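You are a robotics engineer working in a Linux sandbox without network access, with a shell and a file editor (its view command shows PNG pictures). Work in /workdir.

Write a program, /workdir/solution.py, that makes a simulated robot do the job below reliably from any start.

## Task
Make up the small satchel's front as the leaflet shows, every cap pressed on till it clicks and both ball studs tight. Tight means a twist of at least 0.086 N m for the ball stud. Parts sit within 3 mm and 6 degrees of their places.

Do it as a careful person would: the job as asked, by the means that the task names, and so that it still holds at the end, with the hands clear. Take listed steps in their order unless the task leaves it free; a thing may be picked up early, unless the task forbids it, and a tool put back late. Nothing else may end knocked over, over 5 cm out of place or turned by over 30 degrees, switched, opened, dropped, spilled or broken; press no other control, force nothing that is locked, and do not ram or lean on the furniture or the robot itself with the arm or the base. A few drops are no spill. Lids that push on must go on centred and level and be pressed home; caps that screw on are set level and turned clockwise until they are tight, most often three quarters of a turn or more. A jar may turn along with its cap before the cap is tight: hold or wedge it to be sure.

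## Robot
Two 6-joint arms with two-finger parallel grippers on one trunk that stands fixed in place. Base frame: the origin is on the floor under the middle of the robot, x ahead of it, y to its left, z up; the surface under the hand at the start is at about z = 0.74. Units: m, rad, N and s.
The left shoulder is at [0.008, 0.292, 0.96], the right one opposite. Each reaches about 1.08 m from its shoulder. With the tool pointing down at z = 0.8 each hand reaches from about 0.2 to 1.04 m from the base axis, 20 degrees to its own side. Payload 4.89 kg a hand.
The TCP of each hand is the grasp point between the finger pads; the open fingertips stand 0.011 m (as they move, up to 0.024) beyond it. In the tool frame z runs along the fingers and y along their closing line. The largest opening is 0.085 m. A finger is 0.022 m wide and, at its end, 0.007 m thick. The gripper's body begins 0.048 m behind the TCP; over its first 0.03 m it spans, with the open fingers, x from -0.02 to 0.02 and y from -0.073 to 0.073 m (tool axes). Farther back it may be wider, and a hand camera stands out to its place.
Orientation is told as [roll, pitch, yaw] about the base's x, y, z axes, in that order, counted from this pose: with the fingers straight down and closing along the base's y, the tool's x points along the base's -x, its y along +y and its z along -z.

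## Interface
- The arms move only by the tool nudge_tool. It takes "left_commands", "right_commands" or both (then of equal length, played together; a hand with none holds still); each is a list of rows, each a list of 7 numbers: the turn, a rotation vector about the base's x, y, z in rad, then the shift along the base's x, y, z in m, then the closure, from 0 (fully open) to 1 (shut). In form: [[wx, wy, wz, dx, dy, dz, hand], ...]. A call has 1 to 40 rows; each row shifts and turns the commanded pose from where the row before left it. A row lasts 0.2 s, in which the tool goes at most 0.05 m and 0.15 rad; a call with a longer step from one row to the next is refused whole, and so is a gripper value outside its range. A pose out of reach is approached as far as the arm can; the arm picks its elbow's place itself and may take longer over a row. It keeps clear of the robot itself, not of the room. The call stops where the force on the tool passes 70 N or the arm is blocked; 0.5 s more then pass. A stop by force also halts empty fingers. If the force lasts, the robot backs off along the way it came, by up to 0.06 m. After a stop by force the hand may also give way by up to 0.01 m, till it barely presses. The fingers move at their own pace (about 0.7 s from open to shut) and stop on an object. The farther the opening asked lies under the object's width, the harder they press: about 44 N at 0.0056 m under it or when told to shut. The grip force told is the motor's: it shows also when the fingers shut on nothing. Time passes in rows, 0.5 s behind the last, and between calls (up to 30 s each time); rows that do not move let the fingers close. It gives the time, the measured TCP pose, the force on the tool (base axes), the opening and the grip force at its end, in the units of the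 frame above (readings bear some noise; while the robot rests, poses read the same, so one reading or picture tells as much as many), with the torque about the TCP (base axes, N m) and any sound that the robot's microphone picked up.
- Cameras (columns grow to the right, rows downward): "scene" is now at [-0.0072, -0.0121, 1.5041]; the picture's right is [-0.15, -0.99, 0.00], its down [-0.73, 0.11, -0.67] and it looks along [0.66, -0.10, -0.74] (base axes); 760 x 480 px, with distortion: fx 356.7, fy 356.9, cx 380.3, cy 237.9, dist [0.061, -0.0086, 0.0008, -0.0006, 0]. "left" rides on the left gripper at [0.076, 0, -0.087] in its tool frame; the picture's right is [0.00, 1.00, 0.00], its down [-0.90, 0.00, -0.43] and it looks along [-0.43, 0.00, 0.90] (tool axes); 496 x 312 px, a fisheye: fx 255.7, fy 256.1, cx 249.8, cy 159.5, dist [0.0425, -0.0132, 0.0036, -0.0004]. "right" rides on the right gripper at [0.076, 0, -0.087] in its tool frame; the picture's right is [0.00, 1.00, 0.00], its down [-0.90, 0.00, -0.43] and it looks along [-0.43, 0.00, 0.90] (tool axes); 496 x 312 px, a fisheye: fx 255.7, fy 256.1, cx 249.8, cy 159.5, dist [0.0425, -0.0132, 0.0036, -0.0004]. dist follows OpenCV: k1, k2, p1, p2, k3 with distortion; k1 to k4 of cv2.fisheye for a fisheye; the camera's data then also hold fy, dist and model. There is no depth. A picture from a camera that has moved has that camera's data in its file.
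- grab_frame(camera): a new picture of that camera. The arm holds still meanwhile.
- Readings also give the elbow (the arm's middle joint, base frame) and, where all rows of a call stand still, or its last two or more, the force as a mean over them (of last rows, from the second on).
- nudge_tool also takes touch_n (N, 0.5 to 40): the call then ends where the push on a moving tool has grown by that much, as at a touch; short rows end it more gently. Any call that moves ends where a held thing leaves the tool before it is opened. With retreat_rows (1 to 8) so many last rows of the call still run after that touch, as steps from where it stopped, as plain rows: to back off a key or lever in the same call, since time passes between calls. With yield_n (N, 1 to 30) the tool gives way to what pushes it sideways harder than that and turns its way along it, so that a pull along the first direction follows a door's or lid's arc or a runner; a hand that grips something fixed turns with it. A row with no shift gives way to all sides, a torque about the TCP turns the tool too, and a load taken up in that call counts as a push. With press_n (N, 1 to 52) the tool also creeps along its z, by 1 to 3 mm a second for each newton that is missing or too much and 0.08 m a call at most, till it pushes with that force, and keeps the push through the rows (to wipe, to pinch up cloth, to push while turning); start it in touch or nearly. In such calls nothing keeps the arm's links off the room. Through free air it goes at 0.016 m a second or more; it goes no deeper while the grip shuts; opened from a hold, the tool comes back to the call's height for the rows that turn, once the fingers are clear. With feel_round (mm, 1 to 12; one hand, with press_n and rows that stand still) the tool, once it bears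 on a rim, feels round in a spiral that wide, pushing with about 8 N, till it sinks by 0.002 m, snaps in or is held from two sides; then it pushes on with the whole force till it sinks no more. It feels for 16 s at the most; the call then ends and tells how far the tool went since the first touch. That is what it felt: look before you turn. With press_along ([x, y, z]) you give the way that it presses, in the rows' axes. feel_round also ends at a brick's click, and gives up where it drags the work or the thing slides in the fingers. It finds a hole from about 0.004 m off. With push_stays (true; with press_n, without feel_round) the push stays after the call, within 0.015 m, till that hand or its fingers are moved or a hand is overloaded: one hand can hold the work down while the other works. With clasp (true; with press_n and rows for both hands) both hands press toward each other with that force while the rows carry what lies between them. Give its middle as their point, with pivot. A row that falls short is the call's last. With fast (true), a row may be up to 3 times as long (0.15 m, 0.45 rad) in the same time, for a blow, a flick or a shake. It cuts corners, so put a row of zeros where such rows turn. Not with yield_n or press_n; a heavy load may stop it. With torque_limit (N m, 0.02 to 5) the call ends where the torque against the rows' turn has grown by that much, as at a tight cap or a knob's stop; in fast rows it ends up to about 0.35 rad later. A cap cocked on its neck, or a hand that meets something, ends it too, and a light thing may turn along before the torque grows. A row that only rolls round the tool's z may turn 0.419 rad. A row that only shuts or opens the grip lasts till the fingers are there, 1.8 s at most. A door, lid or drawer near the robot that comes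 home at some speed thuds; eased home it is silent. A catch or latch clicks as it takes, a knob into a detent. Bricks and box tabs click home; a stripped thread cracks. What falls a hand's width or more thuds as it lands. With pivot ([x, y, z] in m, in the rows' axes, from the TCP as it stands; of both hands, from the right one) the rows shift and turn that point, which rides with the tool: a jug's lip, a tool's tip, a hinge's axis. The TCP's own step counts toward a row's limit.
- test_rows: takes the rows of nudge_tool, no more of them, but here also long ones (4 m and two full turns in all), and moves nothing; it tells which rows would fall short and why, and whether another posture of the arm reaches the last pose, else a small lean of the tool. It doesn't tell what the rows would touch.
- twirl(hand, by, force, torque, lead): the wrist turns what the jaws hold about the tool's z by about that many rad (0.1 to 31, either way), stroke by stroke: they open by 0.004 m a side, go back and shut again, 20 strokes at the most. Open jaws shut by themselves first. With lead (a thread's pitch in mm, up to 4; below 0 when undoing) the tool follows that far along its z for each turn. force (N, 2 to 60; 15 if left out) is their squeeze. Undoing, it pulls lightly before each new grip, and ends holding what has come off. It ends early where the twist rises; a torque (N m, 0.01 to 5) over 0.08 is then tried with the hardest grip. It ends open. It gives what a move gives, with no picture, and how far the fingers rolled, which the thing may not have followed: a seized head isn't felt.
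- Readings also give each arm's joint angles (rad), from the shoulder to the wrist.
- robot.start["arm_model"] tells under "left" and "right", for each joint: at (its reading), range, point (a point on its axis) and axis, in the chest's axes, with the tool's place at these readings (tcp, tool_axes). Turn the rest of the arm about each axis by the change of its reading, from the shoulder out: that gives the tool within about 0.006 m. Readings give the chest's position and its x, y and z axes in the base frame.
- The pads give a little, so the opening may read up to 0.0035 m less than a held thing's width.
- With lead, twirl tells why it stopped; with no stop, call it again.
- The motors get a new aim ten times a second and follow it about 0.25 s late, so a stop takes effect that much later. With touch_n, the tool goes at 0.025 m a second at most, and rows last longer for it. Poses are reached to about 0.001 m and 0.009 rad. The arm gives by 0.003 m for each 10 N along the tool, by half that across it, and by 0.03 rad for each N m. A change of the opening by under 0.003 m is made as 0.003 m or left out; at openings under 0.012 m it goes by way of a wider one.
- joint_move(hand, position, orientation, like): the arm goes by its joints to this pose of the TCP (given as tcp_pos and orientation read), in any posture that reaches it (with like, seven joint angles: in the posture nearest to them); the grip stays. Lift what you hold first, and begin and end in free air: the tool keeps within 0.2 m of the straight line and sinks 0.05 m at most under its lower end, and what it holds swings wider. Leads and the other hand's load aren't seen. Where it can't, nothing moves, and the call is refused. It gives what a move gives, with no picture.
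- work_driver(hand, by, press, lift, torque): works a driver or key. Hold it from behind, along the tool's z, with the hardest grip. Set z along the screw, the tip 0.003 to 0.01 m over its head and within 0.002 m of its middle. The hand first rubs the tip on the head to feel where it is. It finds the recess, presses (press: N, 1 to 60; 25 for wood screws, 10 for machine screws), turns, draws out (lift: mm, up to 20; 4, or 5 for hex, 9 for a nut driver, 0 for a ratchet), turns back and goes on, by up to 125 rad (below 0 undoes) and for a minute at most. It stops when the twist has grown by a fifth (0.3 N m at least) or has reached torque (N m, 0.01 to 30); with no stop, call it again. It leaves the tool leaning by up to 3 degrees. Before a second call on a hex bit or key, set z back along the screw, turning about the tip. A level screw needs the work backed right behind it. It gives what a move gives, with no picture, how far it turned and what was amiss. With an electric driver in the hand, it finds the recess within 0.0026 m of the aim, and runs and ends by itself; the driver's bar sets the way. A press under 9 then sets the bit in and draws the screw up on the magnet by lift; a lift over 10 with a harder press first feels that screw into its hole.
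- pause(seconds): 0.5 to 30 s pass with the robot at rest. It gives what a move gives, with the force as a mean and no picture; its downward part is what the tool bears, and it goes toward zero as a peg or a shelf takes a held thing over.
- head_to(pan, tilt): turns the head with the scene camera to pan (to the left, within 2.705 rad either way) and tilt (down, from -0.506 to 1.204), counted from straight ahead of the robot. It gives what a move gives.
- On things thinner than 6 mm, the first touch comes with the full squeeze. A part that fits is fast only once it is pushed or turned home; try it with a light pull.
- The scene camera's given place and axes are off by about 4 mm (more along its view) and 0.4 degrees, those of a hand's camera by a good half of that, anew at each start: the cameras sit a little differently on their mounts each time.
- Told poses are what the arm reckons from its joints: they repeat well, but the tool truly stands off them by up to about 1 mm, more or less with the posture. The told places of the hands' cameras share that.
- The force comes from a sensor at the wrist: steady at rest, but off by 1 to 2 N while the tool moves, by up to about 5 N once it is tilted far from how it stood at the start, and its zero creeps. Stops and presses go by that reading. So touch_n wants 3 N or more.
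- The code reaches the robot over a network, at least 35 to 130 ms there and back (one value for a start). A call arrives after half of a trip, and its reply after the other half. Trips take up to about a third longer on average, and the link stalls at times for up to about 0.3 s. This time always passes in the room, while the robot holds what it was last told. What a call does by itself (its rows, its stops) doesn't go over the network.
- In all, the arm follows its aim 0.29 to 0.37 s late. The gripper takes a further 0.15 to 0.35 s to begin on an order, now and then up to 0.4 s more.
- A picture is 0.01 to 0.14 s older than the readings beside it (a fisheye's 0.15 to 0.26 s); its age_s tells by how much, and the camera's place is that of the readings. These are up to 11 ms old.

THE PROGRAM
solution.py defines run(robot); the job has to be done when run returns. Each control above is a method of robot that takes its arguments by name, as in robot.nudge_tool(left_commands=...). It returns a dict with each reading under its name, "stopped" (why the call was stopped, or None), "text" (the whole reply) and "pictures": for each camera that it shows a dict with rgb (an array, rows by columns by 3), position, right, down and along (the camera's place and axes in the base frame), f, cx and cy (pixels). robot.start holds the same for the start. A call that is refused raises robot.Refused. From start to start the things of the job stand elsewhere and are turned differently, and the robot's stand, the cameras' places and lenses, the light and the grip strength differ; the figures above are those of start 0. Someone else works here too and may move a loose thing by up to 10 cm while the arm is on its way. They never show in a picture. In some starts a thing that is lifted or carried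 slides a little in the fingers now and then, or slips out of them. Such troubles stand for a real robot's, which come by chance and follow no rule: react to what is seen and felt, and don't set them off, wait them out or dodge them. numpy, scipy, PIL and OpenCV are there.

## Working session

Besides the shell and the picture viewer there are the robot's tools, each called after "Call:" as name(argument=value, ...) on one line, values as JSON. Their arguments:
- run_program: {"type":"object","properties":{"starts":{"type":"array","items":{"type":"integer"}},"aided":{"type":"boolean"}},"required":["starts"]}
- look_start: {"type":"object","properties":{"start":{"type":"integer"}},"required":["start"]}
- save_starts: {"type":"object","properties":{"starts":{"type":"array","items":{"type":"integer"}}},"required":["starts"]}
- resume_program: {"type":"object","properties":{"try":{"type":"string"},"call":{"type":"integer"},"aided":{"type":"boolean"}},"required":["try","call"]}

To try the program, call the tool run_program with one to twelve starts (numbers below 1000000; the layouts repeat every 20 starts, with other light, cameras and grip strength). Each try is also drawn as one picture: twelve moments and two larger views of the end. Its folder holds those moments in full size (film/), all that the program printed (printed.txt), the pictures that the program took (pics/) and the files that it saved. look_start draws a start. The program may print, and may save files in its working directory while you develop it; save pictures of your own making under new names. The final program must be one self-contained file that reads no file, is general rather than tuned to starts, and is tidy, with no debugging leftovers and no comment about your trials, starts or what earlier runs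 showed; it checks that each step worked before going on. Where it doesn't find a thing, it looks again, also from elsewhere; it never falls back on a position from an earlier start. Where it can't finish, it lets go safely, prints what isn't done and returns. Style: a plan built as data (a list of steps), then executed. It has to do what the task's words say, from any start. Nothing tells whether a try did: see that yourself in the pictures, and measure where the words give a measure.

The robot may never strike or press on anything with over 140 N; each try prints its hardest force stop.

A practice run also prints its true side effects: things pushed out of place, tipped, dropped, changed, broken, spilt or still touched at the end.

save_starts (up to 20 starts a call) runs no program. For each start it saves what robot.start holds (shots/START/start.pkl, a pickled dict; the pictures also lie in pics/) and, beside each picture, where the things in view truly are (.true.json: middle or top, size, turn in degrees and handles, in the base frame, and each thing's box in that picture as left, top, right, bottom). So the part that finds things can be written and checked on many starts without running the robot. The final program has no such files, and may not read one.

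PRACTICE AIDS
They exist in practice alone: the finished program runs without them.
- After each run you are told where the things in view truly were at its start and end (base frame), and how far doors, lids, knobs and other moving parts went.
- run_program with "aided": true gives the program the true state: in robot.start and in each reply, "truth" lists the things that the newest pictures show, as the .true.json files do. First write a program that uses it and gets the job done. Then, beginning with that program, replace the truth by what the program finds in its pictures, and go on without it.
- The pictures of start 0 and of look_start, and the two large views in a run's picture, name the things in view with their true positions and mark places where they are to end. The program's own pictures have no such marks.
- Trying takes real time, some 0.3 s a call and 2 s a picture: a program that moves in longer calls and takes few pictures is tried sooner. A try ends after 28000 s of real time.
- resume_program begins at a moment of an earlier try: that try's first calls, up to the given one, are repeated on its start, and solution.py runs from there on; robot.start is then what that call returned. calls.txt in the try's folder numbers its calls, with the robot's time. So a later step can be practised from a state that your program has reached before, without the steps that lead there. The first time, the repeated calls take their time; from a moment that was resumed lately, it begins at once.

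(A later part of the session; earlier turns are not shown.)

```bash
cd /workdir; cat dev/p5_*.py dev/p6_*.py
```

```text
# ---------------------------------------------------------------- moving a hand

class Trouble(Exception):
    """A step didn't go as it should."""


class Hand:
    """One arm. Its pose is reckoned in the frame that its own camera sees."""

    HOUSING = 0.065 * unit(lattice((-1, -1, -1), (1, 1, 1), 1))

    def __init__(self, robot, side):
        self.robot, self.side, self.outward = robot, side, 1 if side == 'left' else -1
        self.base = np.array([0.06, 0.42 * self.outward, 0.96])
        self.mount, self.gains, self.rise, self.offset = CAMERA_MOUNT, 1.0, 0.0, np.zeros(3)
        self.heard_snap = False
        self.note(robot.start)
        self.closure = 0.0

    def note(self, reply):
        self.told = np.array(reply[f'{self.side}_tcp_pos'])
        self.pose = frame(self.told + self.offset,
                          Rotation.from_euler('xyz', reply[f'{self.side}_orientation']).as_rotvec())
        self.gap, self.grip = reply[f'{self.side}_finger_gap'], reply[f'{self.side}_grasp_force']
        self.heard_snap |= any(line.startswith('heard') and 'snap' in line
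                               for line in reply.get('text', '').splitlines())
        return reply.get('stopped')

    def posture(self, pose):
        """For a pose of the hand: points on the wrist's housings, the arm's stretch and the wrist's roll."""
        wrist = pose[:3, 3] + 0.242 * pose[:3, 2]
        x, y, _ = wrist - self.base
        azimuth = np.arctan2(y, x) + self.outward * np.arcsin(min(1, 0.134 / np.hypot(x, y)))
        across = np.array([-np.sin(azimuth), np.cos(azimuth), 0])
        back = unit(across @ np.array([[0, pose[2, 2], -pose[1, 2]], [-pose[2, 2], 0, pose[0, 2]], [0, 0, 0]]))
        joints = wrist + np.array([0 * back, 0.1 * back, 0.1 * back + 0.127 * self.outward * across])
        roll = np.arctan2(back @ pose[:3, 1], -back @ pose[:3, 0])
        return (joints[:, None] + self.HOUSING).reshape(-1, 3), norm(joints[2] - self.base), roll

    def rows(self, poses, step=0.04, turn=0.14):
        path = [self.pose]
        for pose in poses:
            path += glide(path[-1], pose, step, turn)
        changes = [difference(after, before) for before, after in zip(path, path[1:])]
        return [[*change[3:].tolist(), *change[:3].tolist(), self.closure] for change in changes]

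    def still(self, count):
        return [[0.0] * 6 + [self.closure]] * count

    def play(self, rows, **options):
        """Plays rows; gives the reason if they were stopped."""
        for first in range(0, len(rows), 40):
            stopped = self.note(self.robot.nudge_tool(**{f'{self.side}_commands': rows[first:first + 40]}, **options))
            if stopped:
                return stopped
        return None

    def move(self, *poses, step=0.04):
        stopped = self.play(self.rows(poses, step) + self.still(1))
        if stopped:
            raise Trouble(f'the {self.side} arm was {stopped}')

    def feel(self, goal, force=4.0, step=2 * MM):
        """Goes toward the goal till it touches something; gives how high above the goal it ends."""
        self.play(self.rows([goal], step), touch_n=force)
        return self.pose[2, 3] - goal[2, 3]

    def settle(self, target, shift=0.25 * MM, turn=0.004):
        """Corrects the pose by way of small detours, since the arm ignores very small steps."""
        for _ in range(5):
            error = difference(target, self.pose)
            turned = max(abs(error[5]), norm(error[3:5]) / 2) > turn
            if not turned and norm(error[:2]) < shift and abs(error[2]) < 2.5 * shift:
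                return
            goal = target if turned else shifted(self.pose, error[:3])
            self.move(varied(goal, np.array([0, 0, 0.003, 0, 0, 0.02 * turned])), goal)

    def ask_gap(self, gap):
        """Sets the opening for the rows to come."""
        self.closure = float(np.clip(1 - gap / FULL_GAP, 0, 1))

    def set_gap(self, gap):
        self.ask_gap(gap)
        self.play(self.still(2))

    @property
    def holds(self):
        return self.closure > 0 and self.grip > 8 and self.gap > FULL_GAP * (1 - self.closure) + 1.5 * MM

    def snapshot(self):
        return self.robot.grab_frame(camera=self.side)['pictures'][self.side]

    def develop(self, data):
        """The Picture of a snapshot that was taken at the present opening."""
        picture = Picture(data, self.gains)
        picture.hand = lifted(picture.pose @ inverse(CAMERA_MOUNT), self.rise)
        picture.pose = picture.hand @ self.mount
        picture.screens = [(picture.hand, box) for box in hand_boxes(self.gap)]
        return picture

    def look(self):
        picture = self.develop(self.snapshot())
        self.pose, self.offset = picture.hand, picture.hand[:3, 3] - self.told
        return picture

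    def calibrate(self, pictures, satchel):
        """Finds how the camera sits on the hand from views of the satchel and of the open fingers."""
        sights = [(picture, SATCHEL, lambda change, hand=picture.hand:
                   inverse(hand @ varied(CAMERA_MOUNT, change[:6])) @ varied(satchel, change[6:]))
                  for picture in pictures]
        sights += [(picture, Pads(), lambda change: inverse(varied(CAMERA_MOUNT, change[:6]))) for picture in pictures]
        spread = np.array([3, 3, 3, 6, 6, 6, 6, 6, 3, 0, 0, 40]) * MM
        change, _, shares = align(sights, spread, (9, 6, 4, 2.5, 1.5, 1.5))
        satchel = varied(satchel, change[6:])
        self.mount, self.rise = varied(CAMERA_MOUNT, change[:6]), FACE - satchel[2, 3]
        return Fit(lifted(satchel, self.rise), min(shares))


# ---------------------------------------------------------------- what stands where

class Heights:
    """A map of how high things stand, in cells of 1 mm."""

    CORNER, SIZE = np.array([0.0, -0.95]), np.array([1300, 1800])

    def __init__(self, cells=None):
        self.cells = np.full(self.SIZE, TABLE, np.float32) if cells is None else cells

    @classmethod
    def index(cls, points):
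        return np.clip(np.round((points[..., :2] - cls.CORNER) / MM), 0, cls.SIZE - 1).astype(np.int32)

    def at(self, points):
        return self.cells[tuple(np.moveaxis(self.index(points), -1, 0))]

    def paint(self, points):
        """Raises the map over the points' hull to the highest of them."""
        hull = cv2.convexHull(np.ascontiguousarray(self.index(points)[:, ::-1]))
        column, row, width, height = cv2.boundingRect(hull)
        patch = cv2.fillConvexPoly(np.zeros((height, width), np.float32), hull - np.int32([column, row]),
                                   float(points[:, 2].max()))
        area = self.cells[row:row + height, column:column + width]
        np.maximum(area, patch, out=area)

    def grown(self, margin):
        return Heights(cv2.dilate(self.cells, np.ones((2 * margin + 1, 2 * margin + 1), np.uint8)))


def pedestal_at(point):
    return raised(arc(*point[:2] / MM, 5.5, 0, 360), PEDESTAL / MM + 3)


class Room:
    """What is known of the table: the fixtures, the satchel with its parts, and the loose parts."""

    def __init__(self):
        self.wall, self.leaflet, self.satchel, self.overview = None, None, None, None
        self.boards, self.stands, self.doubtful = [], [], []
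        self.loose, self.fitted = [], []

    def on_satchel(self):
        return [Thing(shape, self.satchel @ seat) for shape, seat in self.fitted]

    def floors(self):
        """The map of the surfaces that a loose part may lie on."""
        heights = Heights()
        for board in self.boards:
            heights.paint(board)
        for thing in [Thing(SATCHEL, self.satchel), *self.on_satchel()]:
            heights.paint(carry(thing.pose, thing.shape.blocks[0]))
        return heights

    def heights(self, without=None):
        """The map of everything that is known to be there."""
        heights = self.floors()
        heights.paint(lattice((0, -1, 2), (2, self.wall, 2), 9))
        for up in np.arange(0, 0.297, 0.008):
            edge = carry(self.leaflet, [(-0.212, up - 0.004, 0.002), (0.212, up - 0.004, 0.002)])
            behind = 0.2 * unit(self.leaflet[:3, 1] * (1, 1, 0))
            heights.paint(np.vstack([edge, edge + behind]) + 0.010 * UP)
        posts = [carry(self.satchel, raised(arc(x, y, 2, 0, 360), height)) for x, y, height in POSTS]
        things = [Thing(SATCHEL, self.satchel), *self.on_satchel(), *self.loose]
        blocks = [carry(thing.pose, block) for thing in things if thing is not without for block in thing.shape.blocks]
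        for block in self.stands + posts + blocks:
            heights.paint(block)
        return heights

    def note_boards(self, view):
        """Adds the wooden boards that a view shows."""
        wood = (view.coloured(WOOD, BOARD) > 0.6).astype(np.uint8)
        wood = cv2.morphologyEx(wood, cv2.MORPH_OPEN, np.ones((5, 5), np.uint8))
        wood = cv2.morphologyEx(wood, cv2.MORPH_CLOSE, np.ones((7, 7), np.uint8))
        for outline in cv2.findContours(wood, cv2.RETR_EXTERNAL, cv2.CHAIN_APPROX_SIMPLE)[0]:
            if cv2.contourArea(outline) * view.cell ** 2 > 0.004:
                self.boards.append(raised(view.places(outline[:, 0, ::-1]) / MM, BOARD / MM))

    def note_stands(self):
        """Adds the stands under the loose parts. The pedestals form a grid, so bare ones may continue its rows."""
        standing = [thing for thing in self.loose
                    if tilt_of(thing.pose) < 0.1 and abs(floor_of(thing) - thing.shape.stand) < MM]
        for thing in standing:
            if isinstance(thing.shape, Plate):
                self.stands.append(carry(thing.pose, thing.shape.blocks[0] * (0.85, 0.85, 0) - thing.shape.height * UP))
            else:
                self.stands.append(pedestal_at(thing.pose[:3, 3]))
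        feet = [thing.pose[:3, 3] for thing in standing if isinstance(thing.shape, Turned)]
        beyond = [2 * one - two for one in feet for two in feet if abs(norm(one - two) - 0.045) < 0.004]
        floors = self.floors()
        self.doubtful += [pedestal_at(point) for point in beyond if floors.at(point) > TABLE + MM]

    def rested(self, thing):
        """The thing at the height of the floor under it, if it is near to one."""
        under = self.floors().at(thing.middle + lattice((-0.01, -0.01, 0), (0.01, 0.01, 0), 0.01)).tolist()
        if np.any(np.isclose(under, BOARD)) and tilt_of(thing.pose) < 0.1:
            under.append(thing.shape.stand)
        drop = min(np.array(under) - floor_of(thing), key=abs)
        return Thing(thing.shape, lifted(thing.pose, drop if abs(drop) < 3.5 * MM else 0), thing.score)

    def note_parts(self, view, wanted):
        """Renews the loose parts within a view; wanted tells how many there are of each shape."""
        floors = self.floors()

        def bears(places, floor):
            around = places[:, None] + lattice((-0.008, -0.008), (0.008, 0.008), 0.008)
            return np.any(abs(floors.at(around) - (BOARD if floor in (PEDESTAL, RISER) else floor)) < MM, axis=1)

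        found = []
        for shape, count in wanted.items():
            levels = [shape.stand, BOARD, TABLE, FACE, FACE + 0.004, FACE + 0.008]
            rivals = sum(number for other, number in PART_COUNTS.items() if other.spots[0][0] == shape.spots[0][0])
            found += [thing for thing in view.find(shape, levels, bears, rivals + 1) if thing.score > LEAST_SCORE]
        found.sort(key=lambda thing: -thing.score * norm(np.ptp(thing.shape.box, axis=0)) ** 0.5)
        kept = [thing for thing in self.loose if thing.shape not in wanted or not view.covers(thing.middle)]
        for thing in found:
            if not any(thing.repeats(other, view.pictures) for other in kept + self.on_satchel()):
                kept.append(self.rested(thing))
        kept.sort(key=lambda thing: -thing.score)
        self.loose = [thing for place, thing in enumerate(kept)
                      if sum(other.shape is thing.shape for other in kept[:place]) < wanted.get(thing.shape, 99)]

    def free_spot(self, without):
        """A bare place on the table in front of the satchel."""
        view = self.overview
        places = view.places(np.moveaxis(np.indices(view.counts), 0, -1))
        bare = (view.coloured(GREY, TABLE) > 0.5) & (self.heights(without).at(places) < TABLE + MM)
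        room = cv2.distanceTransform(bare.astype(np.uint8), cv2.DIST_L2, 3) * view.cell
        away = np.linalg.norm(places - (self.satchel[0, 3] - 0.2, -0.05), axis=-1)
        best = np.unravel_index(np.argmin(away + 5 * np.maximum(0.10 - room, 0)), away.shape)
        return np.r_[places[best], TABLE]


def floor_of(thing):
    """The height of the thing's lowest point."""
    return carry(thing.pose, np.vstack(thing.shape.blocks))[:, 2].min() + 0.35 * MM * (tilt_of(thing.pose) > 1)


class Space:
    """Tells where a hand may be."""

    def __init__(self, room, without=None):
        heights = room.heights(without)
        self.tight = heights.grown(1)
        for block in room.doubtful:
            heights.paint(block)
        self.likely, self.roomy = heights.grown(1), heights.grown(5)

    def cost(self, hand, pose, gap, margin=0.3 * MM, load=np.zeros((0, 3))):
        """0 for an easy pose, more for an awkward or cramped one, infinite for one that can't be."""
        housings, stretch, roll = hand.posture(pose)
        stretch = max(stretch, hand.posture(lifted(pose, 0.03))[1])
        yaw = abs(yaw_of(pose))
        if not 0.2 < stretch < 0.805 or abs(roll) > 2.75 or yaw > 2.6:
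            return np.inf
        points = np.vstack([housings, carry(pose, np.vstack([hand_points(round(gap, 3)), load]))])
        cells = tuple(Heights.index(points).T)
        tight, likely, roomy = ((points[:, 2] - layer.cells[cells]).min() < margin
                                for layer in (self.tight, self.likely, self.roomy))
        return np.inf if tight else 4 * likely + 1.5 * roomy + 0.2 * yaw + 30 * max(0, stretch - 0.77)
```

```bash
cd /workdir; cat dev/p7_*.py
```

```text
# ---------------------------------------------------------------- choosing grasps and ways

OPENING, RELEASE = 10 * MM, 6 * MM  # how much wider than a part the fingers open to take it and to let it go
YAWS = np.radians(np.arange(0, 360, 15))

# Where plates are pinched: the point on the face, the yaw of the closing line from the plate's y, and the width.
PLATE_PINCHES = {
    FLAP: [((x, 0), 0, 56.2) for x in (0, -35, 35, -70, 70)],
    POCKET: [((x, 0), 0, 54.2) for x in (0, -35, 35, -70, 70)],
    BADGE: [((0, 1), np.pi / 2, 54.2)],
    STRAP: [((0, y), np.pi / 2, 19.0) for y in (2, -22, 26)],
    TAB: [((0, 5.5), np.pi / 2, 20.0)],
}


@dataclass
class Grasp:
    pose: np.ndarray  # of the hand, in the part's frame
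    width: float
    cost: float


def grasps_of(thing):
    """The ways to take a thing as it lies, the best first."""
    shape, grasps = thing.shape, []

    def add(cost, pinch, yaw, width, bite, lean=0.0, shift=0.0, axes=frame()):
        """The fingertips reach bite mm past the pinch, which lies shift mm off the middle of the pads."""
        pose = (frame(np.array(pinch) * MM) @ axes @ level((0, 0, 0), yaw) @ frame(turn=(0, np.radians(lean), 0))
                @ frame((-shift * MM, 0, finger_reach(width * MM) - bite * MM)))
        grasps.append(Grasp(pose, width * MM, cost + abs(lean) / 10))

    leans = [(0, 0)] + [(side * lean, side * 5) for lean in (12, 20, 28, 36) for side in (-1, 1)]
    if isinstance(shape, Plate):
        for (x, y), yaw, width in PLATE_PINCHES[shape]:
            for turn in (0, np.pi):
                for cost, bite in ((0, 4.6), (1, 3.4)):
                    add(cost + np.hypot(x, y) / 30, (x, y, 0), yaw + turn, width, bite)
    elif tilt_of(thing.pose) < 0.7:
        top, bites = {STUD: (18.2, (15.7, 7)), CONCHO: (4, (5, 3.4))}.get(shape, (4, (2.8, 2)))
        for yaw in YAWS:
            for lean, shift in leans:
                for cost, bite in enumerate(bites):
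                    add(2 * cost, (0, 0, top), yaw, 2 * shape.radius / MM, bite, lean, shift)
    else:
        axes = frame(turn=difference(level((0, 0, 0), np.arctan2(thing.pose[1, 2], thing.pose[0, 2])), thing.pose)[3:]
                     @ thing.pose[:3, :3])
        for yaw, lean in ((0, 45), (0, 52), (np.pi, -38), (np.pi, -45)):
            add(-3, (0, 0, 18.2), yaw, 16.5, 5, lean, np.sign(lean) * 6, axes)
        for turn in (0, np.pi):
            for lean in (0, -15, 15, -30, 30):
                for shift in (0, -6, 6):
                    add(abs(shift) / 6, (0, 0, 18.2), turn, 16.5, 4, lean, shift, axes)
                    add(1 + abs(shift) / 6, (0, 0, 13.2), turn + np.pi / 2, 26.4, 4, lean, shift, axes)
    return sorted(grasps, key=lambda grasp: grasp.cost)


@dataclass
class Move:
    hand: Hand
    thing: Thing
    grasp: Grasp
    goal: np.ndarray
    cost: float
    final: bool = False


def best_move(space, hands, thing, goals, axial=False):
    """The cheapest way for one hand to take the thing to one of the (cost, pose) goals, or None."""
    best, bound = None, np.inf
    goals = sorted(goals, key=lambda goal: goal[0])
    for grasp in grasps_of(thing):
        if axial and tilt_of(grasp.pose) > 0.01:
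            continue
        for extra, hand in enumerate(hands):
            start = grasp.cost + 0.5 * extra
            if goals and start + goals[0][0] < bound:
                start += space.cost(hand, thing.pose @ grasp.pose, grasp.width + OPENING)
            for cost, goal in goals:
                if start + cost < bound:
                    cost += start + space.cost(hand, lifted(goal, 2 * MM) @ grasp.pose, grasp.width + RELEASE)
                    if cost < bound:
                        best, bound = Move(hand, thing, grasp, goal, cost), cost
    return best


def next_move(room, hands, thing, seat):
    """The move that takes the thing to its seat, or else to a free spot from which it can get there."""
    space, shape = Space(room, thing), thing.shape
    turns = YAWS if isinstance(shape, Turned) else [0]
    goals = [(0, room.satchel @ seat @ level((0, 0, 0), yaw)) for yaw in turns]
    move = best_move(space, hands, thing, goals, axial=shape is STUD)
    if move:
        move.final = True
        return move
    spot = room.free_spot(thing)
    for rest in shape.rests:
        stops = [Thing(shape, level(spot, yaw) @ rest) for yaw in YAWS]
        if is_round(shape, rest):
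            goals = [(10, stop.pose) for stop in stops]
        else:
            onward = [best_move(space, hands, stop, goals) for stop in stops]
            goals = [(10 + move.cost, move.thing.pose) for move in onward if move]
        move = best_move(space, hands, thing, goals)
        if move:
            return move
    return None


def viewpoints(space, hand, point, height, count):
    """Poses from which the hand's camera sees a point from different sides, and their cost."""
    options = [(space.cost(hand, pose, FULL_GAP, 0.02) + 20 * abs(ahead - 0.01), pose)
               for yaw in np.arange(-8, 9) * 0.3 for ahead in (0.01, 0.05, 0.09)
               for pose in [level(point, yaw) @ frame((-ahead, 0, height))]]
    chosen, total = [], 0.0
    for cost, pose in sorted(options, key=lambda option: option[0]):
        if len(chosen) < count and cost < np.inf and all(abs(yaw_of(pose) - yaw_of(other)) > 0.85 for other in chosen):
            chosen.append(pose)
            total += cost
    return sorted(chosen, key=yaw_of), total + 10 * (count - len(chosen))


def way_to(space, hand, goal, load):
    """Poses that lead up, across in clear air, and down to the goal."""
    gap = max(hand.gap, FULL_GAP * (1 - hand.closure))
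    for by_middle in (False, True):
        for height in (0.80, 0.82, 0.84, 0.86, 0.88, 0.91, 0.95):
            first, last = (lifted(pose, max(0, height - pose[2, 3])) for pose in (hand.pose, goal))
            middle = np.array([0.52, 0.12 * hand.outward, max(height, 0.90)])
            between = [shifted(pose, middle - pose[:3, 3]) for pose in (first, last) if by_middle]
            corners = [first, *between, last]
            path = [pose for start, end in zip(corners, corners[1:]) for pose in glide(start, end, 0.015, 0.15)]
            if all(space.cost(hand, pose, gap, 0.015, load) < np.inf for pose in path):
                return [*corners, goal]
    raise Trouble(f'the {hand.side} hand has no clear way')
```

```bash
cd /workdir; cat dev/p8_*.py
```

```text
# ---------------------------------------------------------------- the job

LAY, PRESS, SCREW = 'lay', 'press', 'screw'


@dataclass(frozen=True)
class Step:
    shape: Shape
    place: tuple  # of the part's origin in the satchel's frame, in mm
    action: str

    @property
    def seat(self):
        return frame(np.array(self.place) * MM)

    def __str__(self):
        return f'{self.action} the {self.shape.name} at {self.place[:2]} mm'


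# The leaflet's steps, in its order.
PLAN = [
    Step(FLAP, (0, 42.1, 4), LAY),
    Step(POCKET, (0, -40.1, 4), LAY),
    *[Step(RIVET_CAP, (x, -44.1, 4), PRESS) for x in (-89.2, 89.2)],
    Step(BADGE, (0, 44.5, 8), LAY),
    Step(NOSE_CAP, (0, 27, 8), PRESS),
    *[Step(EYE_CAP, (x, 50, 8), PRESS) for x in (-15, 15)],
    *[Step(STRAP, (x, -2, 8), LAY) for x in (-54.1, 54.1)],
    *[Step(TAB, (x, 48.1, 8), LAY) for x in (-89.2, 89.2)],
    *[Step(RIVET_CAP, (x, 48.1, 8), PRESS) for x in (-89.2, -54.1, 54.1, 89.2)],
    *[Step(CONCHO, (x, -44.1, 8), LAY) for x in (-54.1, 54.1)],
    *[Step(STUD, (x, -44.1, 12), SCREW) for x in (-54.1, 54.1)],
]
PART_COUNTS = Counter(step.shape for step in PLAN)
TIGHTENING_TORQUE = 0.16


class Job:
    def __init__(self, robot):
        self.robot, self.room = robot, Room()
        self.hands = [Hand(robot, 'left'), Hand(robot, 'right')]  # the one at work comes first
        self.load = None  # the part in the hand at work, with its pose in the hand's frame
        self.last_place = None  # where a part was last seen or felt

    @property
    def hand(self):
        return self.hands[0]

    @property
    def wanted(self):
        return PART_COUNTS - Counter(shape for shape, _ in self.room.fitted)

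    # ------------------------------------------------------------ getting about

    def parking(self, hand):
        return level((0.42, 0.42, 1.0) if hand.side == 'left' else (0.36, min(self.room.wall + 0.22, -0.35), 1.0))

    def travel(self, goal):
        load = carry(self.load.pose, np.vstack(self.load.shape.blocks)[::3]) if self.load else np.zeros((0, 3))
        first, *corners, goal = way_to(Space(self.room), self.hand, goal, load)
        if first[2, 3] > self.hand.pose[2, 3] + 2 * MM:
            self.hand.move(first, step=0.02)
        self.hand.move(*corners)
        if corners[-1][2, 3] > goal[2, 3] + MM:
            self.hand.move(goal, step=0.02)

    def use(self, hand):
        if hand is not self.hand:
            self.travel(self.parking(self.hand))
            self.hands.reverse()

    def views_of(self, point, height, count, hands):
        """Poses for looking at a point, for the one of the hands that sees it best; that hand takes over."""
        space = Space(self.room)
        options = [(*viewpoints(space, hand, point, height, count), hand) for hand in hands]
        poses, _, hand = min(options, key=lambda option: option[1] + 0.5 * (option[2] is not self.hand)
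                             + 2 * norm(point - option[2].base))
        if poses:
            self.use(hand)
        return poses[::-1] if yaw_of(self.hand.pose) > 0 else poses

    def pictures_of(self, point, height, count):
        pictures = []
        for pose in self.views_of(point, height, count, [self.hand] if self.load else self.hands):
            if not self.load:
                self.hand.ask_gap(FULL_GAP)
            self.travel(pose)
            pictures.append(self.hand.look())
        return pictures

    # ------------------------------------------------------------ finding things

    def scene(self):
        data = self.robot.grab_frame(camera='scene')['pictures']['scene']
        return Picture(data, white_balance([data['rgb']]))

    def get_ready(self):
        room = self.room
        room.wall = find_wall(Picture(self.robot.start['pictures']['scene']))
        for hand in self.hands:
            hand.move(self.parking(hand))
        scene = self.scene()
        room.overview = TopView([scene], (0.68, 0), (0.38, 0.72), 3 * MM)
        room.satchel = self.find_satchel(room.overview)
        room.leaflet = find_leaflet(scene, room.satchel[:3, 3])
        room.note_boards(room.overview)
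        rough_boards, room.boards = room.boards, []
        for hand in list(self.hands):
            self.calibrate(hand)
            side = [board for board in rough_boards
                    if (board[:, 1].mean() - room.satchel[1, 3]) * hand.outward > 0.1 and board[:, 0].mean() < 0.9]
            if side:
                corners = cv2.boxPoints(cv2.minAreaRect(np.vstack(side)[:, :2].astype(np.float32)))
                self.survey(np.r_[corners.mean(0), BOARD])
        room.note_stands()

    def find_satchel(self, view):
        found = view.find(SATCHEL, [TABLE], lambda places, floor: True, 2)
        if not found or found[0].score < 0.1:
            raise Trouble('the satchel is not to be seen')
        return lifted(found[0].pose, FACE - found[0].pose[2, 3])

    def calibrate(self, hand):
        snapshots = []
        for pose in self.views_of(self.room.satchel[:3, 3], 0.10, 3, [hand]):
            self.travel(pose)
            snapshots.append(hand.snapshot())
        hand.gains = white_balance([data['rgb'] for data in snapshots])
        pictures = [hand.develop(data) for data in snapshots]
        result = hand.calibrate(pictures, self.find_satchel(TopView(pictures, self.room.satchel[:3, 3], 0.2)))
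        self.room.satchel = result.pose

    def survey(self, point):
        """Looks over the table around a point."""
        pictures = self.pictures_of(point, 0.17, 3)
        if pictures:
            view = TopView(pictures, point, 0.21)
            self.room.note_boards(view)
            self.room.leaflet = fit(LEAFLET, self.room.leaflet, pictures, [8, 8, 0, 0, 0, 15], (8, 5, 3, 2)).pose
            self.room.note_parts(view, self.wanted)

    def inspect(self, thing):
        """Looks closely at how a small part lies."""
        pictures = self.pictures_of(thing.middle, 0.075, 3)
        if pictures:
            self.room.note_parts(TopView(pictures, thing.middle, 0.06), {thing.shape: self.wanted[thing.shape]})

    def loose(self, shape):
        return [thing for thing in self.room.loose if thing.shape is shape]

    def search(self, shape):
        """Looks ever farther from the last known place, till a part of this shape is found."""
        start = self.room.satchel[:3, 3] if self.last_place is None else self.last_place
        places = sorted(lattice((0.42, self.room.wall + 0.14, BOARD), (0.82, 0.45, BOARD), 0.24),
                        key=lambda place: norm(place - start))
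        for place in [np.r_[start[:2], BOARD], *places]:
            self.survey(place)
            if self.loose(shape):
                return
        raise GiveUp(f'no {shape.name} is to be found')

    # ------------------------------------------------------------ handling a part

    def pick(self, move):
        hand, thing, grasp, shape = move.hand, move.thing, move.grasp, move.thing.shape
        self.use(hand)
        self.last_place = thing.middle
        hand.ask_gap(grasp.width + OPENING)
        high = lifted(thing.pose @ grasp.pose, 0.07)
        self.travel(high if Space(self.room).cost(hand, high, grasp.width) < np.inf else lifted(high, -0.035))
        pictures = [hand.look()]
        hand.move(lifted(thing.pose @ grasp.pose, 0.02), step=0.02)
        pictures.append(hand.look())
        seen = judged(shape, thing.pose, pictures, [3, 3, 0.7, 0, 0, 0 if is_round(shape, thing.pose) else 40],
                      (9, 7, 5, 3.5, 2.5, 1.5, 1.5))
        self.room.loose.remove(thing)
        if min(seen.score, judged(shape, seen.pose, pictures[1:], [0] * 6, [1.5]).score) < LEAST_SCORE:
            raise Trouble(f'the {shape.name} is not where it was')
        goal = seen.pose @ grasp.pose
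        hand.move(lifted(goal, 0.012), step=0.02)
        hand.settle(lifted(goal, 0.012))
        if hand.feel(goal) > 1.8 * MM and hand.feel(goal, 6) > 1.8 * MM:
            self.room.doubtful += [carry(hand.pose, lattice(*box, 1)) * (1, 1, 0) + UP * (hand.pose[2, 3] - 0.02)
                                   for box in hand_boxes(hand.gap)[[1, 4]]]
            raise Trouble(f'something is in the way beside the {shape.name}')
        hand.set_gap(grasp.width - (6 if isinstance(shape, Turned) else 4.5) * MM)
        if not hand.holds or not -3.5 * MM < hand.gap - grasp.width < 1.5 * MM:
            hand.set_gap(grasp.width + OPENING)
            raise Trouble(f'the fingers did not close on the {shape.name} as they should')
        self.load = Thing(shape, inverse(hand.pose) @ seen.pose)
        hand.move(lifted(hand.pose, 0.014), step=0.007)

    def check_load(self):
        """Looks how the part sits in the fingers; gives the picture, with the part as a screen."""
        hand, load = self.hand, self.load
        picture = hand.look()
        spread = [2, 2, 0.4, 10, 10, 20] if isinstance(load.shape, Plate) else [2, 2, 0.3, 0, 0, 0]
        seen = judged(load.shape, hand.pose @ load.pose, [picture], spread)
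        if not hand.holds or seen.score < 0.15:
            raise Trouble(f'the {load.shape.name} is not in the fingers as it was')
        load.pose = inverse(hand.pose) @ seen.pose
        picture.screens.append((seen.pose, load.shape.box + [[-MM], [MM]]))
        return picture

    def check_satchel(self, picture):
        """Renews the satchel's pose from a picture; tells whether it is where it was."""
        result = fit(SATCHEL, self.room.satchel, [picture], [2, 2, 0.3, 0, 0, 10], (5, 3, 2, 1.5))
        if result.share > 0.3:
            self.room.satchel = lifted(result.pose, FACE - result.pose[2, 3])
        return result.share > 0.3

    def refind_satchel(self):
        self.travel(self.parking(self.hand))
        rough = self.find_satchel(TopView([self.scene()], self.room.satchel[:3, 3], 0.3, 3 * MM))
        self.room.satchel = rough
        pictures = self.pictures_of(rough[:3, 3], 0.13, 2)
        self.room.satchel = fit(SATCHEL, rough, pictures, [8, 8, 0, 0, 0, 40], (14, 10, 7, 4, 2.5, 1.5)).pose

    def let_go(self, width):
        self.hand.set_gap(width + RELEASE)
        self.load = None
        self.hand.move(lifted(self.hand.pose, 0.03), step=0.015)

    def set_down(self, goal, width):
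        """Puts the part in the hand down on the table."""
        hand, load = self.hand, self.load
        self.travel(lifted(goal, 0.02) @ inverse(load.pose))
        self.check_load()
        hand.feel(lifted(goal, -MM) @ inverse(load.pose))
        self.last_place = goal[:3, 3]
        self.let_go(width)
        self.room.loose.append(Thing(load.shape, goal, 0.5))

    def put_on(self, step, seat):
        """Lowers the part in the hand over its posts, to its seat in the satchel's frame."""
        hand, room = self.hand, self.room
        hover, slack = {LAY: (0.020, 3.5 * MM), PRESS: (0.011, 4 * MM), SCREW: (0.013, 7 * MM)}[step.action]
        for _ in range(6):
            start = lifted(room.satchel @ seat, hover) @ inverse(self.load.pose)
            if norm(difference(start, hand.pose)[:2]) > 0.01:
                self.travel(start)
            else:
                hand.move(start, step=0.01)
            self.last_place = start[:3, 3]
            if not self.check_satchel(self.check_load()):
                self.refind_satchel()
                continue
            goal = room.satchel @ seat @ inverse(self.load.pose)
            error = difference(lifted(goal, hover), hand.pose)
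            if norm(error[:2]) > 2.5 * MM or norm(error[3:]) > 0.04:
                continue
            hand.settle(lifted(goal, hover))
            if any(hand.feel(lifted(goal, -MM), force) < slack + MM for force in (4, 7)):
                return goal
        raise Trouble(f'the {step.shape.name} does not go over its posts')

    def push(self, force):
        self.hand.feel(lifted(self.hand.pose, -0.014), force, 1.2 * MM)

    def press_home(self, step):
        """Presses a cap that sits on its post with the shut fingertips."""
        hand, space = self.hand, Space(self.room)
        top = carry(self.room.satchel @ step.seat, UP * (step.shape.height + finger_reach(0)))
        pose = min((level(top, yaw) for yaw in YAWS), key=lambda pose: space.cost(hand, lifted(pose, 2 * MM), 0))
        hand.ask_gap(0)
        self.travel(lifted(pose, 0.012))
        hand.settle(lifted(pose, 0.012))
        hand.feel(pose)
        self.push(22)
        hand.ask_gap(0.03)
        hand.move(lifted(pose, 0.025), step=0.015)

    def screw_tight(self, step):
        """Turns the stud under the hand till two tries in a row meet the tightening torque."""
        hand = self.hand
        if self.load:
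            hand.play([[0, 0, -0.2, 0, 0, 0, hand.closure]] * 8, press_n=5)
            hand.set_gap(2 * STUD.radius + 8 * MM)
            self.load = None
        met = 0
        for _ in range(9):
            axis = (self.room.satchel @ step.seat)[:3, 3]
            pose = level((*axis[:2], max(hand.pose[2, 3], axis[2] + finger_reach(0.016) + 1.5 * MM)), 0.5)
            hand.move(pose)
            hand.settle(pose)
            stopped = hand.note(self.robot.twirl(hand=hand.side, by=12, force=20, torque=TIGHTENING_TORQUE, lead=0.8))
            hand.ask_gap(2 * STUD.radius + 8 * MM)
            met = met + 1 if stopped and 'twist' in stopped else 0
            if met == 2:
                break
        self.let_go(2 * STUD.radius + 4 * MM)
        if met < 2:
            raise Trouble('the ball stud does not get tight')

    def confirm(self, step):
        """Looks whether the part lies on its seat."""
        picture = self.hand.look()
        self.check_satchel(picture)
        seat = self.room.satchel @ step.seat
        spread = [2, 2, 1, 15, 15, 40] if isinstance(step.shape, Plate) else [2, 2, 1, 0, 0, 0]
        seen = judged(step.shape, seat, [picture], spread)
        error = difference(seen.pose, seat)
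        if seen.score < LEAST_SCORE or norm(error[:3]) > 3 * MM or norm(error[3:]) > 0.1:
            raise Trouble(f'the {step.shape.name} is not seen on its seat')

    # ------------------------------------------------------------ doing a step

    def choose(self, step):
        if not self.loose(step.shape):
            self.search(step.shape)
        moves = [next_move(self.room, self.hands, thing, step.seat) for thing in self.loose(step.shape)]
        if not any(moves):
            raise GiveUp(f'no {step.shape.name} lies where a hand can take it')
        return min((move for move in moves if move), key=lambda move: move.cost)

    def attempt(self, step):
        """Moves a part once; tells whether that finished the step."""
        move = self.choose(step)
        if step.shape is STUD:
            self.inspect(move.thing)
            move = self.choose(step)
        self.pick(move)
        if not move.final:
            self.set_down(move.goal, move.grasp.width)
            return False
        self.hand.heard_snap = False
        self.put_on(step, inverse(self.room.satchel) @ move.goal)
        if step.action == SCREW:
            self.screw_tight(step)
        else:
            if step.action == PRESS and tilt_of(move.grasp.pose) < 0.25:
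                self.push(15)
            self.let_go(move.grasp.width)
        if step.action == PRESS and not self.hand.heard_snap:
            self.press_home(step)
            if not self.hand.heard_snap:
                raise Trouble(f'the {step.shape.name} did not click')
        self.confirm(step)
        return True

    def recover(self):
        """Frees the hand, and looks again where the trouble was."""
        hand = self.hand
        hand.play(hand.rows([lifted(hand.pose, 0.03)], 0.015))
        if self.load and hand.holds:
            spot = self.room.free_spot(None)
            now = hand.pose @ self.load.pose
            goal = shifted(now, np.r_[spot[:2] - now[:2, 3], TABLE - floor_of(Thing(self.load.shape, now))])
            self.travel(lifted(goal, 0.02) @ inverse(self.load.pose))
            hand.feel(lifted(goal, -0.006) @ inverse(self.load.pose))
            self.let_go(hand.gap)
        if self.load or norm(hand.pose[:2, 3] - self.last_place[:2]) > 0.1:
            self.last_place = hand.pose[:3, 3]
        self.load = None
        self.survey(np.r_[self.last_place[:2], BOARD])

    def do(self, step):
        for _ in range(10):
            try:
                if self.attempt(step):
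                    self.room.fitted.append((step.shape, step.seat))
                    return
            except Trouble as trouble:
                print(f'{trouble}; looking again')
                self.recover()
        raise GiveUp(f'could not {step}')

    def clear_hands(self):
        self.travel(self.parking(self.hand))


class GiveUp(Exception):
    """The job can't be finished."""


def run(robot):
    job, steps = Job(robot), list(PLAN)
    try:
        job.get_ready()
        while steps:
            job.do(steps[0])
            steps.pop(0)
    except (GiveUp, Trouble, robot.Refused) as reason:
        print(f'Stopped: {reason}. Not done: ' + '; '.join(map(str, steps)))
    job.clear_hands()
```

```bash
cd /workdir; cat dev/lib.py dev/t1.py dev/t4.py; ls dev runs; ls runs/010*; cat runs/010*/printed.txt | head -60
```

```text
import pickle, glob, os, sys, json, time
for _f in sorted(glob.glob('/workdir/dev/p[0-9]_*.py')):
    exec(compile(open(_f).read(), _f, 'exec'))
np.set_printoptions(precision=2, suppress=True, linewidth=200)
def overlay(pic, items, scale=3, box=None):
    im = cv2.resize((np.clip(pic.rgb[:, :, ::-1],0,1) * 255).astype(np.uint8), None, fx=scale, fy=scale, interpolation=cv2.INTER_CUBIC)
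    allp = []
    for shape, T in items:
        pts, n, found, off, w = match_edges(pic, shape, inverse(pic.pose) @ T, 1.5)
        for (u, v), o, ww in zip(pic.project(carry(T, pts)), off, w):
            c = (0, 255, 0) if ww > 0.4 and abs(o) < 0.7 else (255, 0, 255)
            cv2.circle(im, (int(round((u + .5) * scale - .5)), int(round((v + .5) * scale - .5))), 0 if scale < 5 else 1, c, -1)
            allp.append((u, v))
    if box is not None:
        cu, cv_ = (np.mean(allp, 0) if len(box) == 2 else box[2:]) if (allp or len(box) > 2) else (248, 156)
        im = cv2.getRectSubPix(im, (box[0] * scale, box[1] * scale), (float(int(cu * scale)) + .5, float(int(cv_ * scale)) + .5))
    return im
def grid(ims, cols):
    h = max(i.shape[0] for i in ims); w = max(i.shape[1] for i in ims)
    ims = [cv2.copyMakeBorder(i, 0, h - i.shape[0], 0, w - i.shape[1], cv2.BORDER_CONSTANT) for i in ims]
    while len(ims) % cols: ims.append(np.zeros_like(ims[0]))
    return np.vstack([np.hstack(ims[i:i + cols]) for i in range(0, len(ims), cols)])
exec(open('/workdir/dev/lib.py').read())
SH={s.name:s for s in (FLAP,POCKET,BADGE,STRAP,TAB,RIVET_CAP,EYE_CAP,NOSE_CAP,CONCHO,STUD)}
def load(f):
    D=pickle.load(open(f+'/survey.pkl','rb')); T=D['truth']; T=T['things'] if isinstance(T,dict) else T
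    t=[t for t in T if t['name']=='small satchel'][0]
    sat=level((*t['centre'][:2],0.782),np.radians(t['yaw']))@frame((0,-0.017,0))
    P={}
    for side in('left','right'):
        h=Hand.__new__(Hand); g=white_balance([v['data']['rgb'] for v in D['views'][side+'_satchel']])
        for k,vs in D['views'].items():
            if k.startswith(side):
                P[k]=[]
                for v in vs:
                    p=Picture(v['data'],g); p.hand=p.pose@inverse(CAMERA_MOUNT); p.screens=[(p.hand,b) for b in hand_boxes(v['gap'])]; P[k].append(p)
        s=h.calibrate(P[side+'_satchel'],sat)
        for k in P:
            if k.startswith(side):
                for p in P[k]:
                    p.hand=lifted(p.hand,FACE-s.pose[2,3]); p.pose=p.hand@h.mount; p.screens=[(p.hand,b) for b in hand_boxes(0.085)]
    P['scene']=[Picture(D['scene'],white_balance([D['scene']['rgb']]))]
    return D,T,P,sat
if __name__=='__main__':
  for f in sys.argv[1:]:
    D,T,P,sat=load(f); print(f)
    for k,shapes in (('left_board',((FLAP,1),(POCKET,1),(BADGE,1),(TAB,2))),('right_board',((STRAP,2),(RIVET_CAP,6),(EYE_CAP,2),(NOSE_CAP,1),(CONCHO,2),(STUD,2)))):
        view=TopView(P[k],P[k][0].hand[:3,3],0.22)
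        for s,n in shapes:
            t0=time.time(); found=view.find(s,(s.stand,BOARD,TABLE),n); kept=[]
            for t in found:
                if not any(t.repeats(o,P[k]) for o in kept): kept.append(t)
            out=[]
            for t in kept[:n+2]:
                d=min([norm(t.middle-x['centre']) for x in T if x['name']==s.name]+[.099])
                out.append('%.2f/%.0f%s z%.1f'%(t.score,d*1e3,'L' if tilt_of(t.pose)>1 else '',t.pose[2,3]*1e3))
            riv=[t.score for t in found if t.repeats(kept[0],P[k]) and abs(wrap(yaw_of(t.pose)-yaw_of(kept[0].pose)))>2] if kept else []
            print('  %-14s %.1fs'%(s.name,time.time()-t0),' | '.join(out),' flip %.2f'%max(riv+[0]))
exec(open('/workdir/dev/lib.py').read())
class R: pass
def offline(f):
    D=pickle.load(open(f+'/survey.pkl','rb')); T=D['truth']; T=T['things'] if isinstance(T,dict) else T
    r=R(); r.start=pickle.load(open('shots/%d/start.pkl'%(int(f[-2:])%20),'rb')); job=Job(r); room=job.room
    scene=Picture(D['scene'],white_balance([D['scene']['rgb']])); room.wall=find_wall(Picture(r.start['pictures']['scene']))
    room.overview=TopView([scene],(0.68,0),(0.38,0.72),3*MM); room.satchel=job.find_satchel(room.overview); room.leaflet=find_leaflet(scene,room.satchel[:3,3])
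    room.note_boards(room.overview); rough,room.boards=room.boards,[]
    print(f,'wall %.3f'%room.wall,'rough',[b.mean(0)[:2] for b in rough])
    for h in job.hands:
        h.gap=0.085; vs=D['views'][h.side+'_satchel']; h.gains=white_balance([v['data']['rgb'] for v in vs]); P=[h.develop(v['data']) for v in vs]
        room.satchel=h.calibrate(P,job.find_satchel(TopView(P,room.satchel[:3,3],0.2))).pose
        P=[h.develop(v['data']) for v in D['views'][h.side+'_board']]
        view=TopView(P,P[0].hand[:3,3]+(0.01,0,0),0.21); t0=time.time(); room.note_boards(view)
        room.leaflet=fit(LEAFLET,room.leaflet,P,[8,8,0,0,0,15],(8,5,3,2)).pose; room.note_parts(view,job.wanted); print('  %s %.1fs'%(h.side,time.time()-t0),len(room.loose),end='')
    room.note_stands(); print(' missing',{k.name:v for k,v in (PART_COUNTS-Counter(t.shape for t in room.loose)).items()})
    def rep(shapes):
      for s in shapes:
        print('    %s:'%s.name[:6],' '.join('%.2f/%.0f%s@%.0f'%(t.score,min([norm(t.middle-x['centre']) for x in T if x['name']==s.name]+[.099])*1e3,'L' if tilt_of(t.pose)>1 else '',floor_of(t)*1e3-700) for t in job.loose(s)),end='')
      print()
    rep([FLAP,POCKET,BADGE,TAB,STRAP,STUD]); rep([RIVET_CAP,EYE_CAP,NOSE_CAP,CONCHO])
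    P=[h.develop(v['data']) for v in D['views']['right_studs']]
    room.note_parts(TopView(P,np.mean([t.middle for t in job.loose(STUD)],0),0.08),{STUD:2}); rep([STUD])
    room.overview.pictures=[scene]
    return job
if __name__=='__main__':
  for f in sys.argv[1:]:
    job=offline(f); room=job.room
    H=room.heights(); [H.paint(b*(1,1,0)+(0,0,0.752)) for b in room.doubtful]; H.paint(pedestal_at(room.free_spot(None)))
    im=cv2.applyColorMap((np.clip((H.cells-0.74)/0.07,0,1)**0.6*255).astype(np.uint8),cv2.COLORMAP_TURBO)[350:1100,250:1450][::-1,::-1]
    cv2.imwrite('pics/map%s.png'%f[-2:],im)
    pickle.dump(dict(wall=room.wall,leaflet=room.leaflet,satchel=room.satchel,boards=room.boards,stands=room.stands,doubtful=room.doubtful,loose=[(t.shape.name,t.pose,t.score) for t in room.loose]),open('dev/room%s.pkl'%f[-2:],'wb'))
dev:
ba0.py
base.py
cal1.py
cal2.py
cal3.py
cal4.py
e1.py
e2.py
e3.py
e4.py
lib.py
mountL.pkl
mountR.pkl
mounts.pkl
p1_geometry.py
p2_shapes.py
p3_vision.py
p4_find.py
p5_hand.py
p6_room.py
p7_plan.py
p8_job.py
room20.pkl
room21.pkl
room22.pkl
room23.pkl
room24.pkl
room25.pkl
room26.pkl
room27.pkl
room28.pkl
room29.pkl
room31.pkl
room33.pkl
room36.pkl
room37.pkl
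room39.pkl
t1.py
t2.py
t3.py
t4.py
t5.py
v10.py
v11.py
v12.py
v13.py
v14.py
v15.py
v16.py
v17.py
v7.py
v8.py
v9.py
x1.py
x2.py
x2b.py
x3.py
x4.py
x5.py
x_common.py

runs:
002_start2
003_start0
004_start0
005_start0
006_start0
007_start0
008_start3
009_start3
010_start3
011_start3
012_start3
013_start3
014_start3
015_start20
015_start21
015_start22
015_start23
015_start24
015_start25
015_start26
015_start27
015_start28
015_start29
016_start31
016_start33
016_start36
016_start37
016_start39
calls.txt
film
film.png
pics
printed.txt
shots.pkl
solution.py
state.pkl
right mount [ 0.43 -0.8  -0.22  0.28 -1.35  0.97] 0.7083243327893307 [663.49 -37.32 782.7 ]
left mount [ 1.22  2.17  2.16  0.25 -2.23  1.91] 0.6899881548992363 [663.72 -37.84 781.04]
badge seen [-0.53  0.26 -0.75  0.    0.    2.34] 0.765111583721771
down [-0.26  0.09 -1.03  8.68  7.39  6.06] F [-0.2  0.1  0. ] M [ 0.   -0.01  0.01] gap 66.1 grip 0.1 []
shut [-0.26  0.09 -0.73  6.72  7.8   6.07] F [-0.1  0.1  0.2] M [ 0.   -0.01  0.01] gap 54.0 grip 21.1 []
up  F [ 0.1  0.6 -0.3] M [-0.08  0.03 -0.01] gap 54.0 grip 20.4 []
  held [ 0.01  0.04 -0.53  0.11  1.6   4.99] [0.15 0.05 0.25 5.28 5.13 3.36] 0.7083913049688417
  sat [ 0.27 -0.39  0.15 -0.   -0.   -1.89] [1.32 0.07 0.06 0.   0.   1.34] 0.6240838065582834
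aligned [-0.1   0.02 18.11 -0.67 -4.46 -2.41] F [ 0.   0.  -0.6] M [-0.01  0.02  0.  ] gap 54.0 grip 20.2 []
touch [ 0.4  -0.18  1.11 -2.67 -4.54 -0.4 ] F [-0.6  0.2 -0.4] M [-0.04 -0.03  0.02] gap 54.0 grip 21.1 ["stopped in row 10 (left hand): the force on the tool changed by as much as was asked; the commanded pose now lies on the row's line, as far along as the tool got"]
open [ 0.4  -0.18  1.01 -1.03  4.54 -3.41] F [0.2 0.5 0.1] M [-0.08  0.05  0.02] gap 60.0 grip 0.1 []
  placed [ 0.57  0.52  0.61  4.12 -3.34 -5.2 ] 0.7766097194687867
nose seen [-0.52  0.88  0.11 -0.    0.   -0.  ] 0.7657437313745927
down [-0.11 -0.7  -0.06  2.99 -2.01 -5.  ] F [-0.7  0.   0.9] M [-0.01 -0.1   0.02] gap 23.9 grip 0.0 []
shut [-0.01 -0.6  -0.06  2.99 -2.01 -5.  ] F [-0.2 -0.2  1.1] M [ 0.02 -0.02  0.02] gap 12.2 grip 28.5 []
up  F [ 0.3  0.3 -0.3] M [-0.04  0.03  0.  ] gap 12.2 grip 28.3 []
  held [ 0.22 -0.65  0.03  0.   -0.   -0.  ] [0.24 0.16 0.29 0.   0.   0.  ] 0.6872452117392944
  sat [ 0.01 -0.23  0.12  0.   -0.    0.24] [0.05 0.05 0.05 0.   0.   0.62] 0.6604547170478278
aligned [-0.1  -0.09  9.65  6.14 -3.78  0.41] F [0.  0.  0.7] M [0.01 0.01 0.01] gap 12.2 grip 28.1 []
touch [ 0.5   0.01  0.85 -2.96 -1.11  0.38] F [-0.1 -0.7  1.1] M [0.09 0.   0.03] gap 12.2 grip 29.3 ["stopped in row 6 (right hand): the force on the tool changed by as much as was asked; the commanded pose now lies on the row's line, as far along as the tool got"]
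 push [ 0.8   0.01 -0.85 -0.96 -1.04 -1.61] F [ 0.  -0.5  0.8] M [ 0.08 -0.03  0.01] gap 12.2 grip 28.5 ['heard: snap', "stopped in row 10 (right hand): the force on the tool changed by as much as was asked; the commanded pose now lies on the row's line, as far along as the tool got"]
eye0 seen [-0.42  0.47 -0.92  0.    0.   -0.  ] 0.8305054664434075
down [-0.3   0.76 -0.15  0.01 -5.    5.  ] F [-0.8  0.   0.3] M [ 0.01 -0.1   0.02] gap 24.7 grip 0.1 []
shut [-0.3   0.76 -0.15  0.01 -5.    5.  ] F [-0.7  0.   0.5] M [ 0.   -0.1   0.02] gap 12.2 grip 28.9 []
up  F [-0.6  0.5  0.5] M [-0.07 -0.06 -0.01] gap 12.2 grip 29.3 []
  held [ 0.17  0.78  0.04  0.   -0.    0.  ] [0.14 0.23 0.29 0.   0.   0.  ] 0.7542604326563376
  sat [-0.7   0.22  0.41  0.    0.    0.55] [0.06 1.04 0.06 0.   0.   0.82] 0.8004321896327049
aligned [-0.11  0.21  9.46 -0.1   2.    2.29] F [-0.2  0.2  0.5] M [-0.03 -0.02  0.  ] gap 12.2 grip 29.1 []
touch [ 0.29  0.61 -0.54  2.    0.1   2.28] F [-0.2 -0.1  2.1] M [ 0.17 -0.08  0.02] gap 12.2 grip 30.0 []
 push [ 0.29  0.91 -1.14 -0.1   2.    2.29] F [-0.8  0.1  2.2] M [ 0.02 -0.09  0.02] gap 12.2 grip 29.5 ['heard: snap', "stopped in row 9 (right hand): the force on the tool changed by as much as was asked; the commanded pose now lies on the row's line, as far along as the tool got"]
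eye1 seen [-0.98  0.71  0.68 -0.   -0.   -0.  ] 0.8723588272726566
down [-0.94 -0.59 -1.01 -2.    0.01 -6.  ] F [ 0.5 -0.4  0.8] M [0.05 0.07 0.02] gap 24.7 grip 0.0 []
shut [-0.94 -0.69 -0.91 -2.    0.01 -6.  ] F [ 0.4 -0.6  0.7] M [0.08 0.06 0.02] gap 12.2 grip 29.5 []
up  F [-0.9 -0.3 -0.2] M [ 0.05 -0.13 -0.02] gap 12.2 grip 28.7 []
  held [-0.08 -0.82 -0.03  0.    0.   -0.  ] [0.24 0.2  0.29 0.   0.   0.  ] 0.5702624993310791
  sat [-0.43 -0.19  0.18  0.   -0.   -3.31] [0.12 0.04 0.05 0.   0.   0.98] 0.7298422720156684
aligned [ 0.11 -0.07 10.15 -2.93 -2.1   2.93] F [ 0.5 -0.7  0.1] M [0.11 0.09 0.  ] gap 12.2 grip 29.3 []
touch [ 0.11  0.03  1.45 -2.94 -2.09 -6.07] F [ 0.  -0.4  1.5] M [0.07 0.   0.02] gap 12.2 grip 28.7 ["stopped in row 6 (right hand): the force on the tool changed by as much as was asked; the commanded pose now lies on the row's line, as far along as the tool got"]
 push [ 0.61 -0.07 -0.15 -2.94 -2.09 -6.07] F [-0.1 -0.1  1.3] M [ 0.04 -0.02  0.01] gap 12.5 grip 29.2 ['heard: snap', "stopped in row 9 (right hand): the force on the tool changed by as much as was asked; the commanded pose now lies on the row's line, as far along as the tool got"]
strap-0.0541 seen [-1.38  0.63  0.89  0.    0.    3.14] 0.7019550077359014
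down [-0.58  0.77 -0.31  2.31 -2.16  4.19] F [-0.2  0.2  0.8] M [-0.01 -0.03  0.01] gap 30.8 grip 0.1 []
shut [-0.48  0.77 -0.31  2.31 -2.16  4.19] F [-0.1  0.2  0.8] M [-0.02  0.    0.01] gap 18.6 grip 20.5 []
up  F [ 0.7 -0.7  0. ] M [ 0.1   0.11 -0.01] gap 18.6 grip 21.2 []
  held [-0.6   0.45  0.01 -0.5  -2.23  5.46] [0.12 0.02 0.26 9.49 3.67 0.66] 0.7706665528707329
  sat [-0.55 -0.36 -0.74  0.   -0.   -1.54] [0.03 0.05 0.06 0.   0.   0.49] 0.7408961729980929
aligned [-0.15 -0.63 17.33 -1.37 -3.31  3.43] F [ 0.3 -0.6  0.8] M [ 0.08  0.06 -0.01] gap 18.6 grip 21.2 []
touch [ 0.05  0.77  1.13 -0.53  0.73 -3.57] F [-0.3  0.   3.2] M [ 0.05 -0.19  0.07] gap 18.6 grip 20.9 []
open [ 0.15  1.07 -1.07 -0.53  0.73 -3.57] F [-0.2  0.   0. ] M [ 0.01 -0.02  0.  ] gap 24.7 grip 0.0 []
  placed [-0.78 -0.3  -0.37  5.72 -1.2  -7.33] 0.8115581192015724
strap0.0541 seen [-1.05  0.31  0.34 -0.   -0.    4.06] 0.6370603363903282
down [ 0.4  -0.32  0.49 -2.73  1.25  3.27] F [-0.3  0.2  0.2] M [-0.03 -0.03  0.02] gap 30.8 grip 0.0 []
shut [ 0.3  -0.32  0.59 -3.63  1.69 -5.73] F [0.  0.2 1.4] M [-0.01  0.01  0.01] gap 18.6 grip 20.4 []
up  F [ 0.1 -0.9  1.1] M [ 0.13  0.03 -0.01] gap 18.6 grip 20.3 []
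  held [ 0.14 -0.32  1.09 -1.11 -1.05 -0.79] [0.11 0.02 0.26 9.5  3.75 0.66] 0.7656552515443101
  sat [-0.72  0.49  1.01  0.   -0.   -0.88] [0.03 0.05 0.07 0.   0.   0.48] 0.7423179025372365
aligned [-0.14  0.11 17.61 -4.07 -1.21  2.44] F [-0.5  0.2  0. ] M [-0.04 -0.06  0.01] gap 18.6 grip 21.2 []
touch [ 0.06  0.21 -0.29 -2.07 -1.14  3.44] F [-0.1 -0.9  1.6] M [ 0.13 -0.03  0.02] gap 18.6 grip 20.3 []
open [ 0.16  0.21 -0.29 -3.4   7.82  2.46] F [-0.5 -0.6  0.3] M [ 0.09 -0.07  0.02] gap 24.7 grip 0.0 []
  placed [ 0.21 -0.96  0.71 14.29 -2.32  8.17] 0.783148979234344
tab-0.0892 seen [-1.86  0.52 -0.35  0.    0.    0.28] 0.7481499120425186
```

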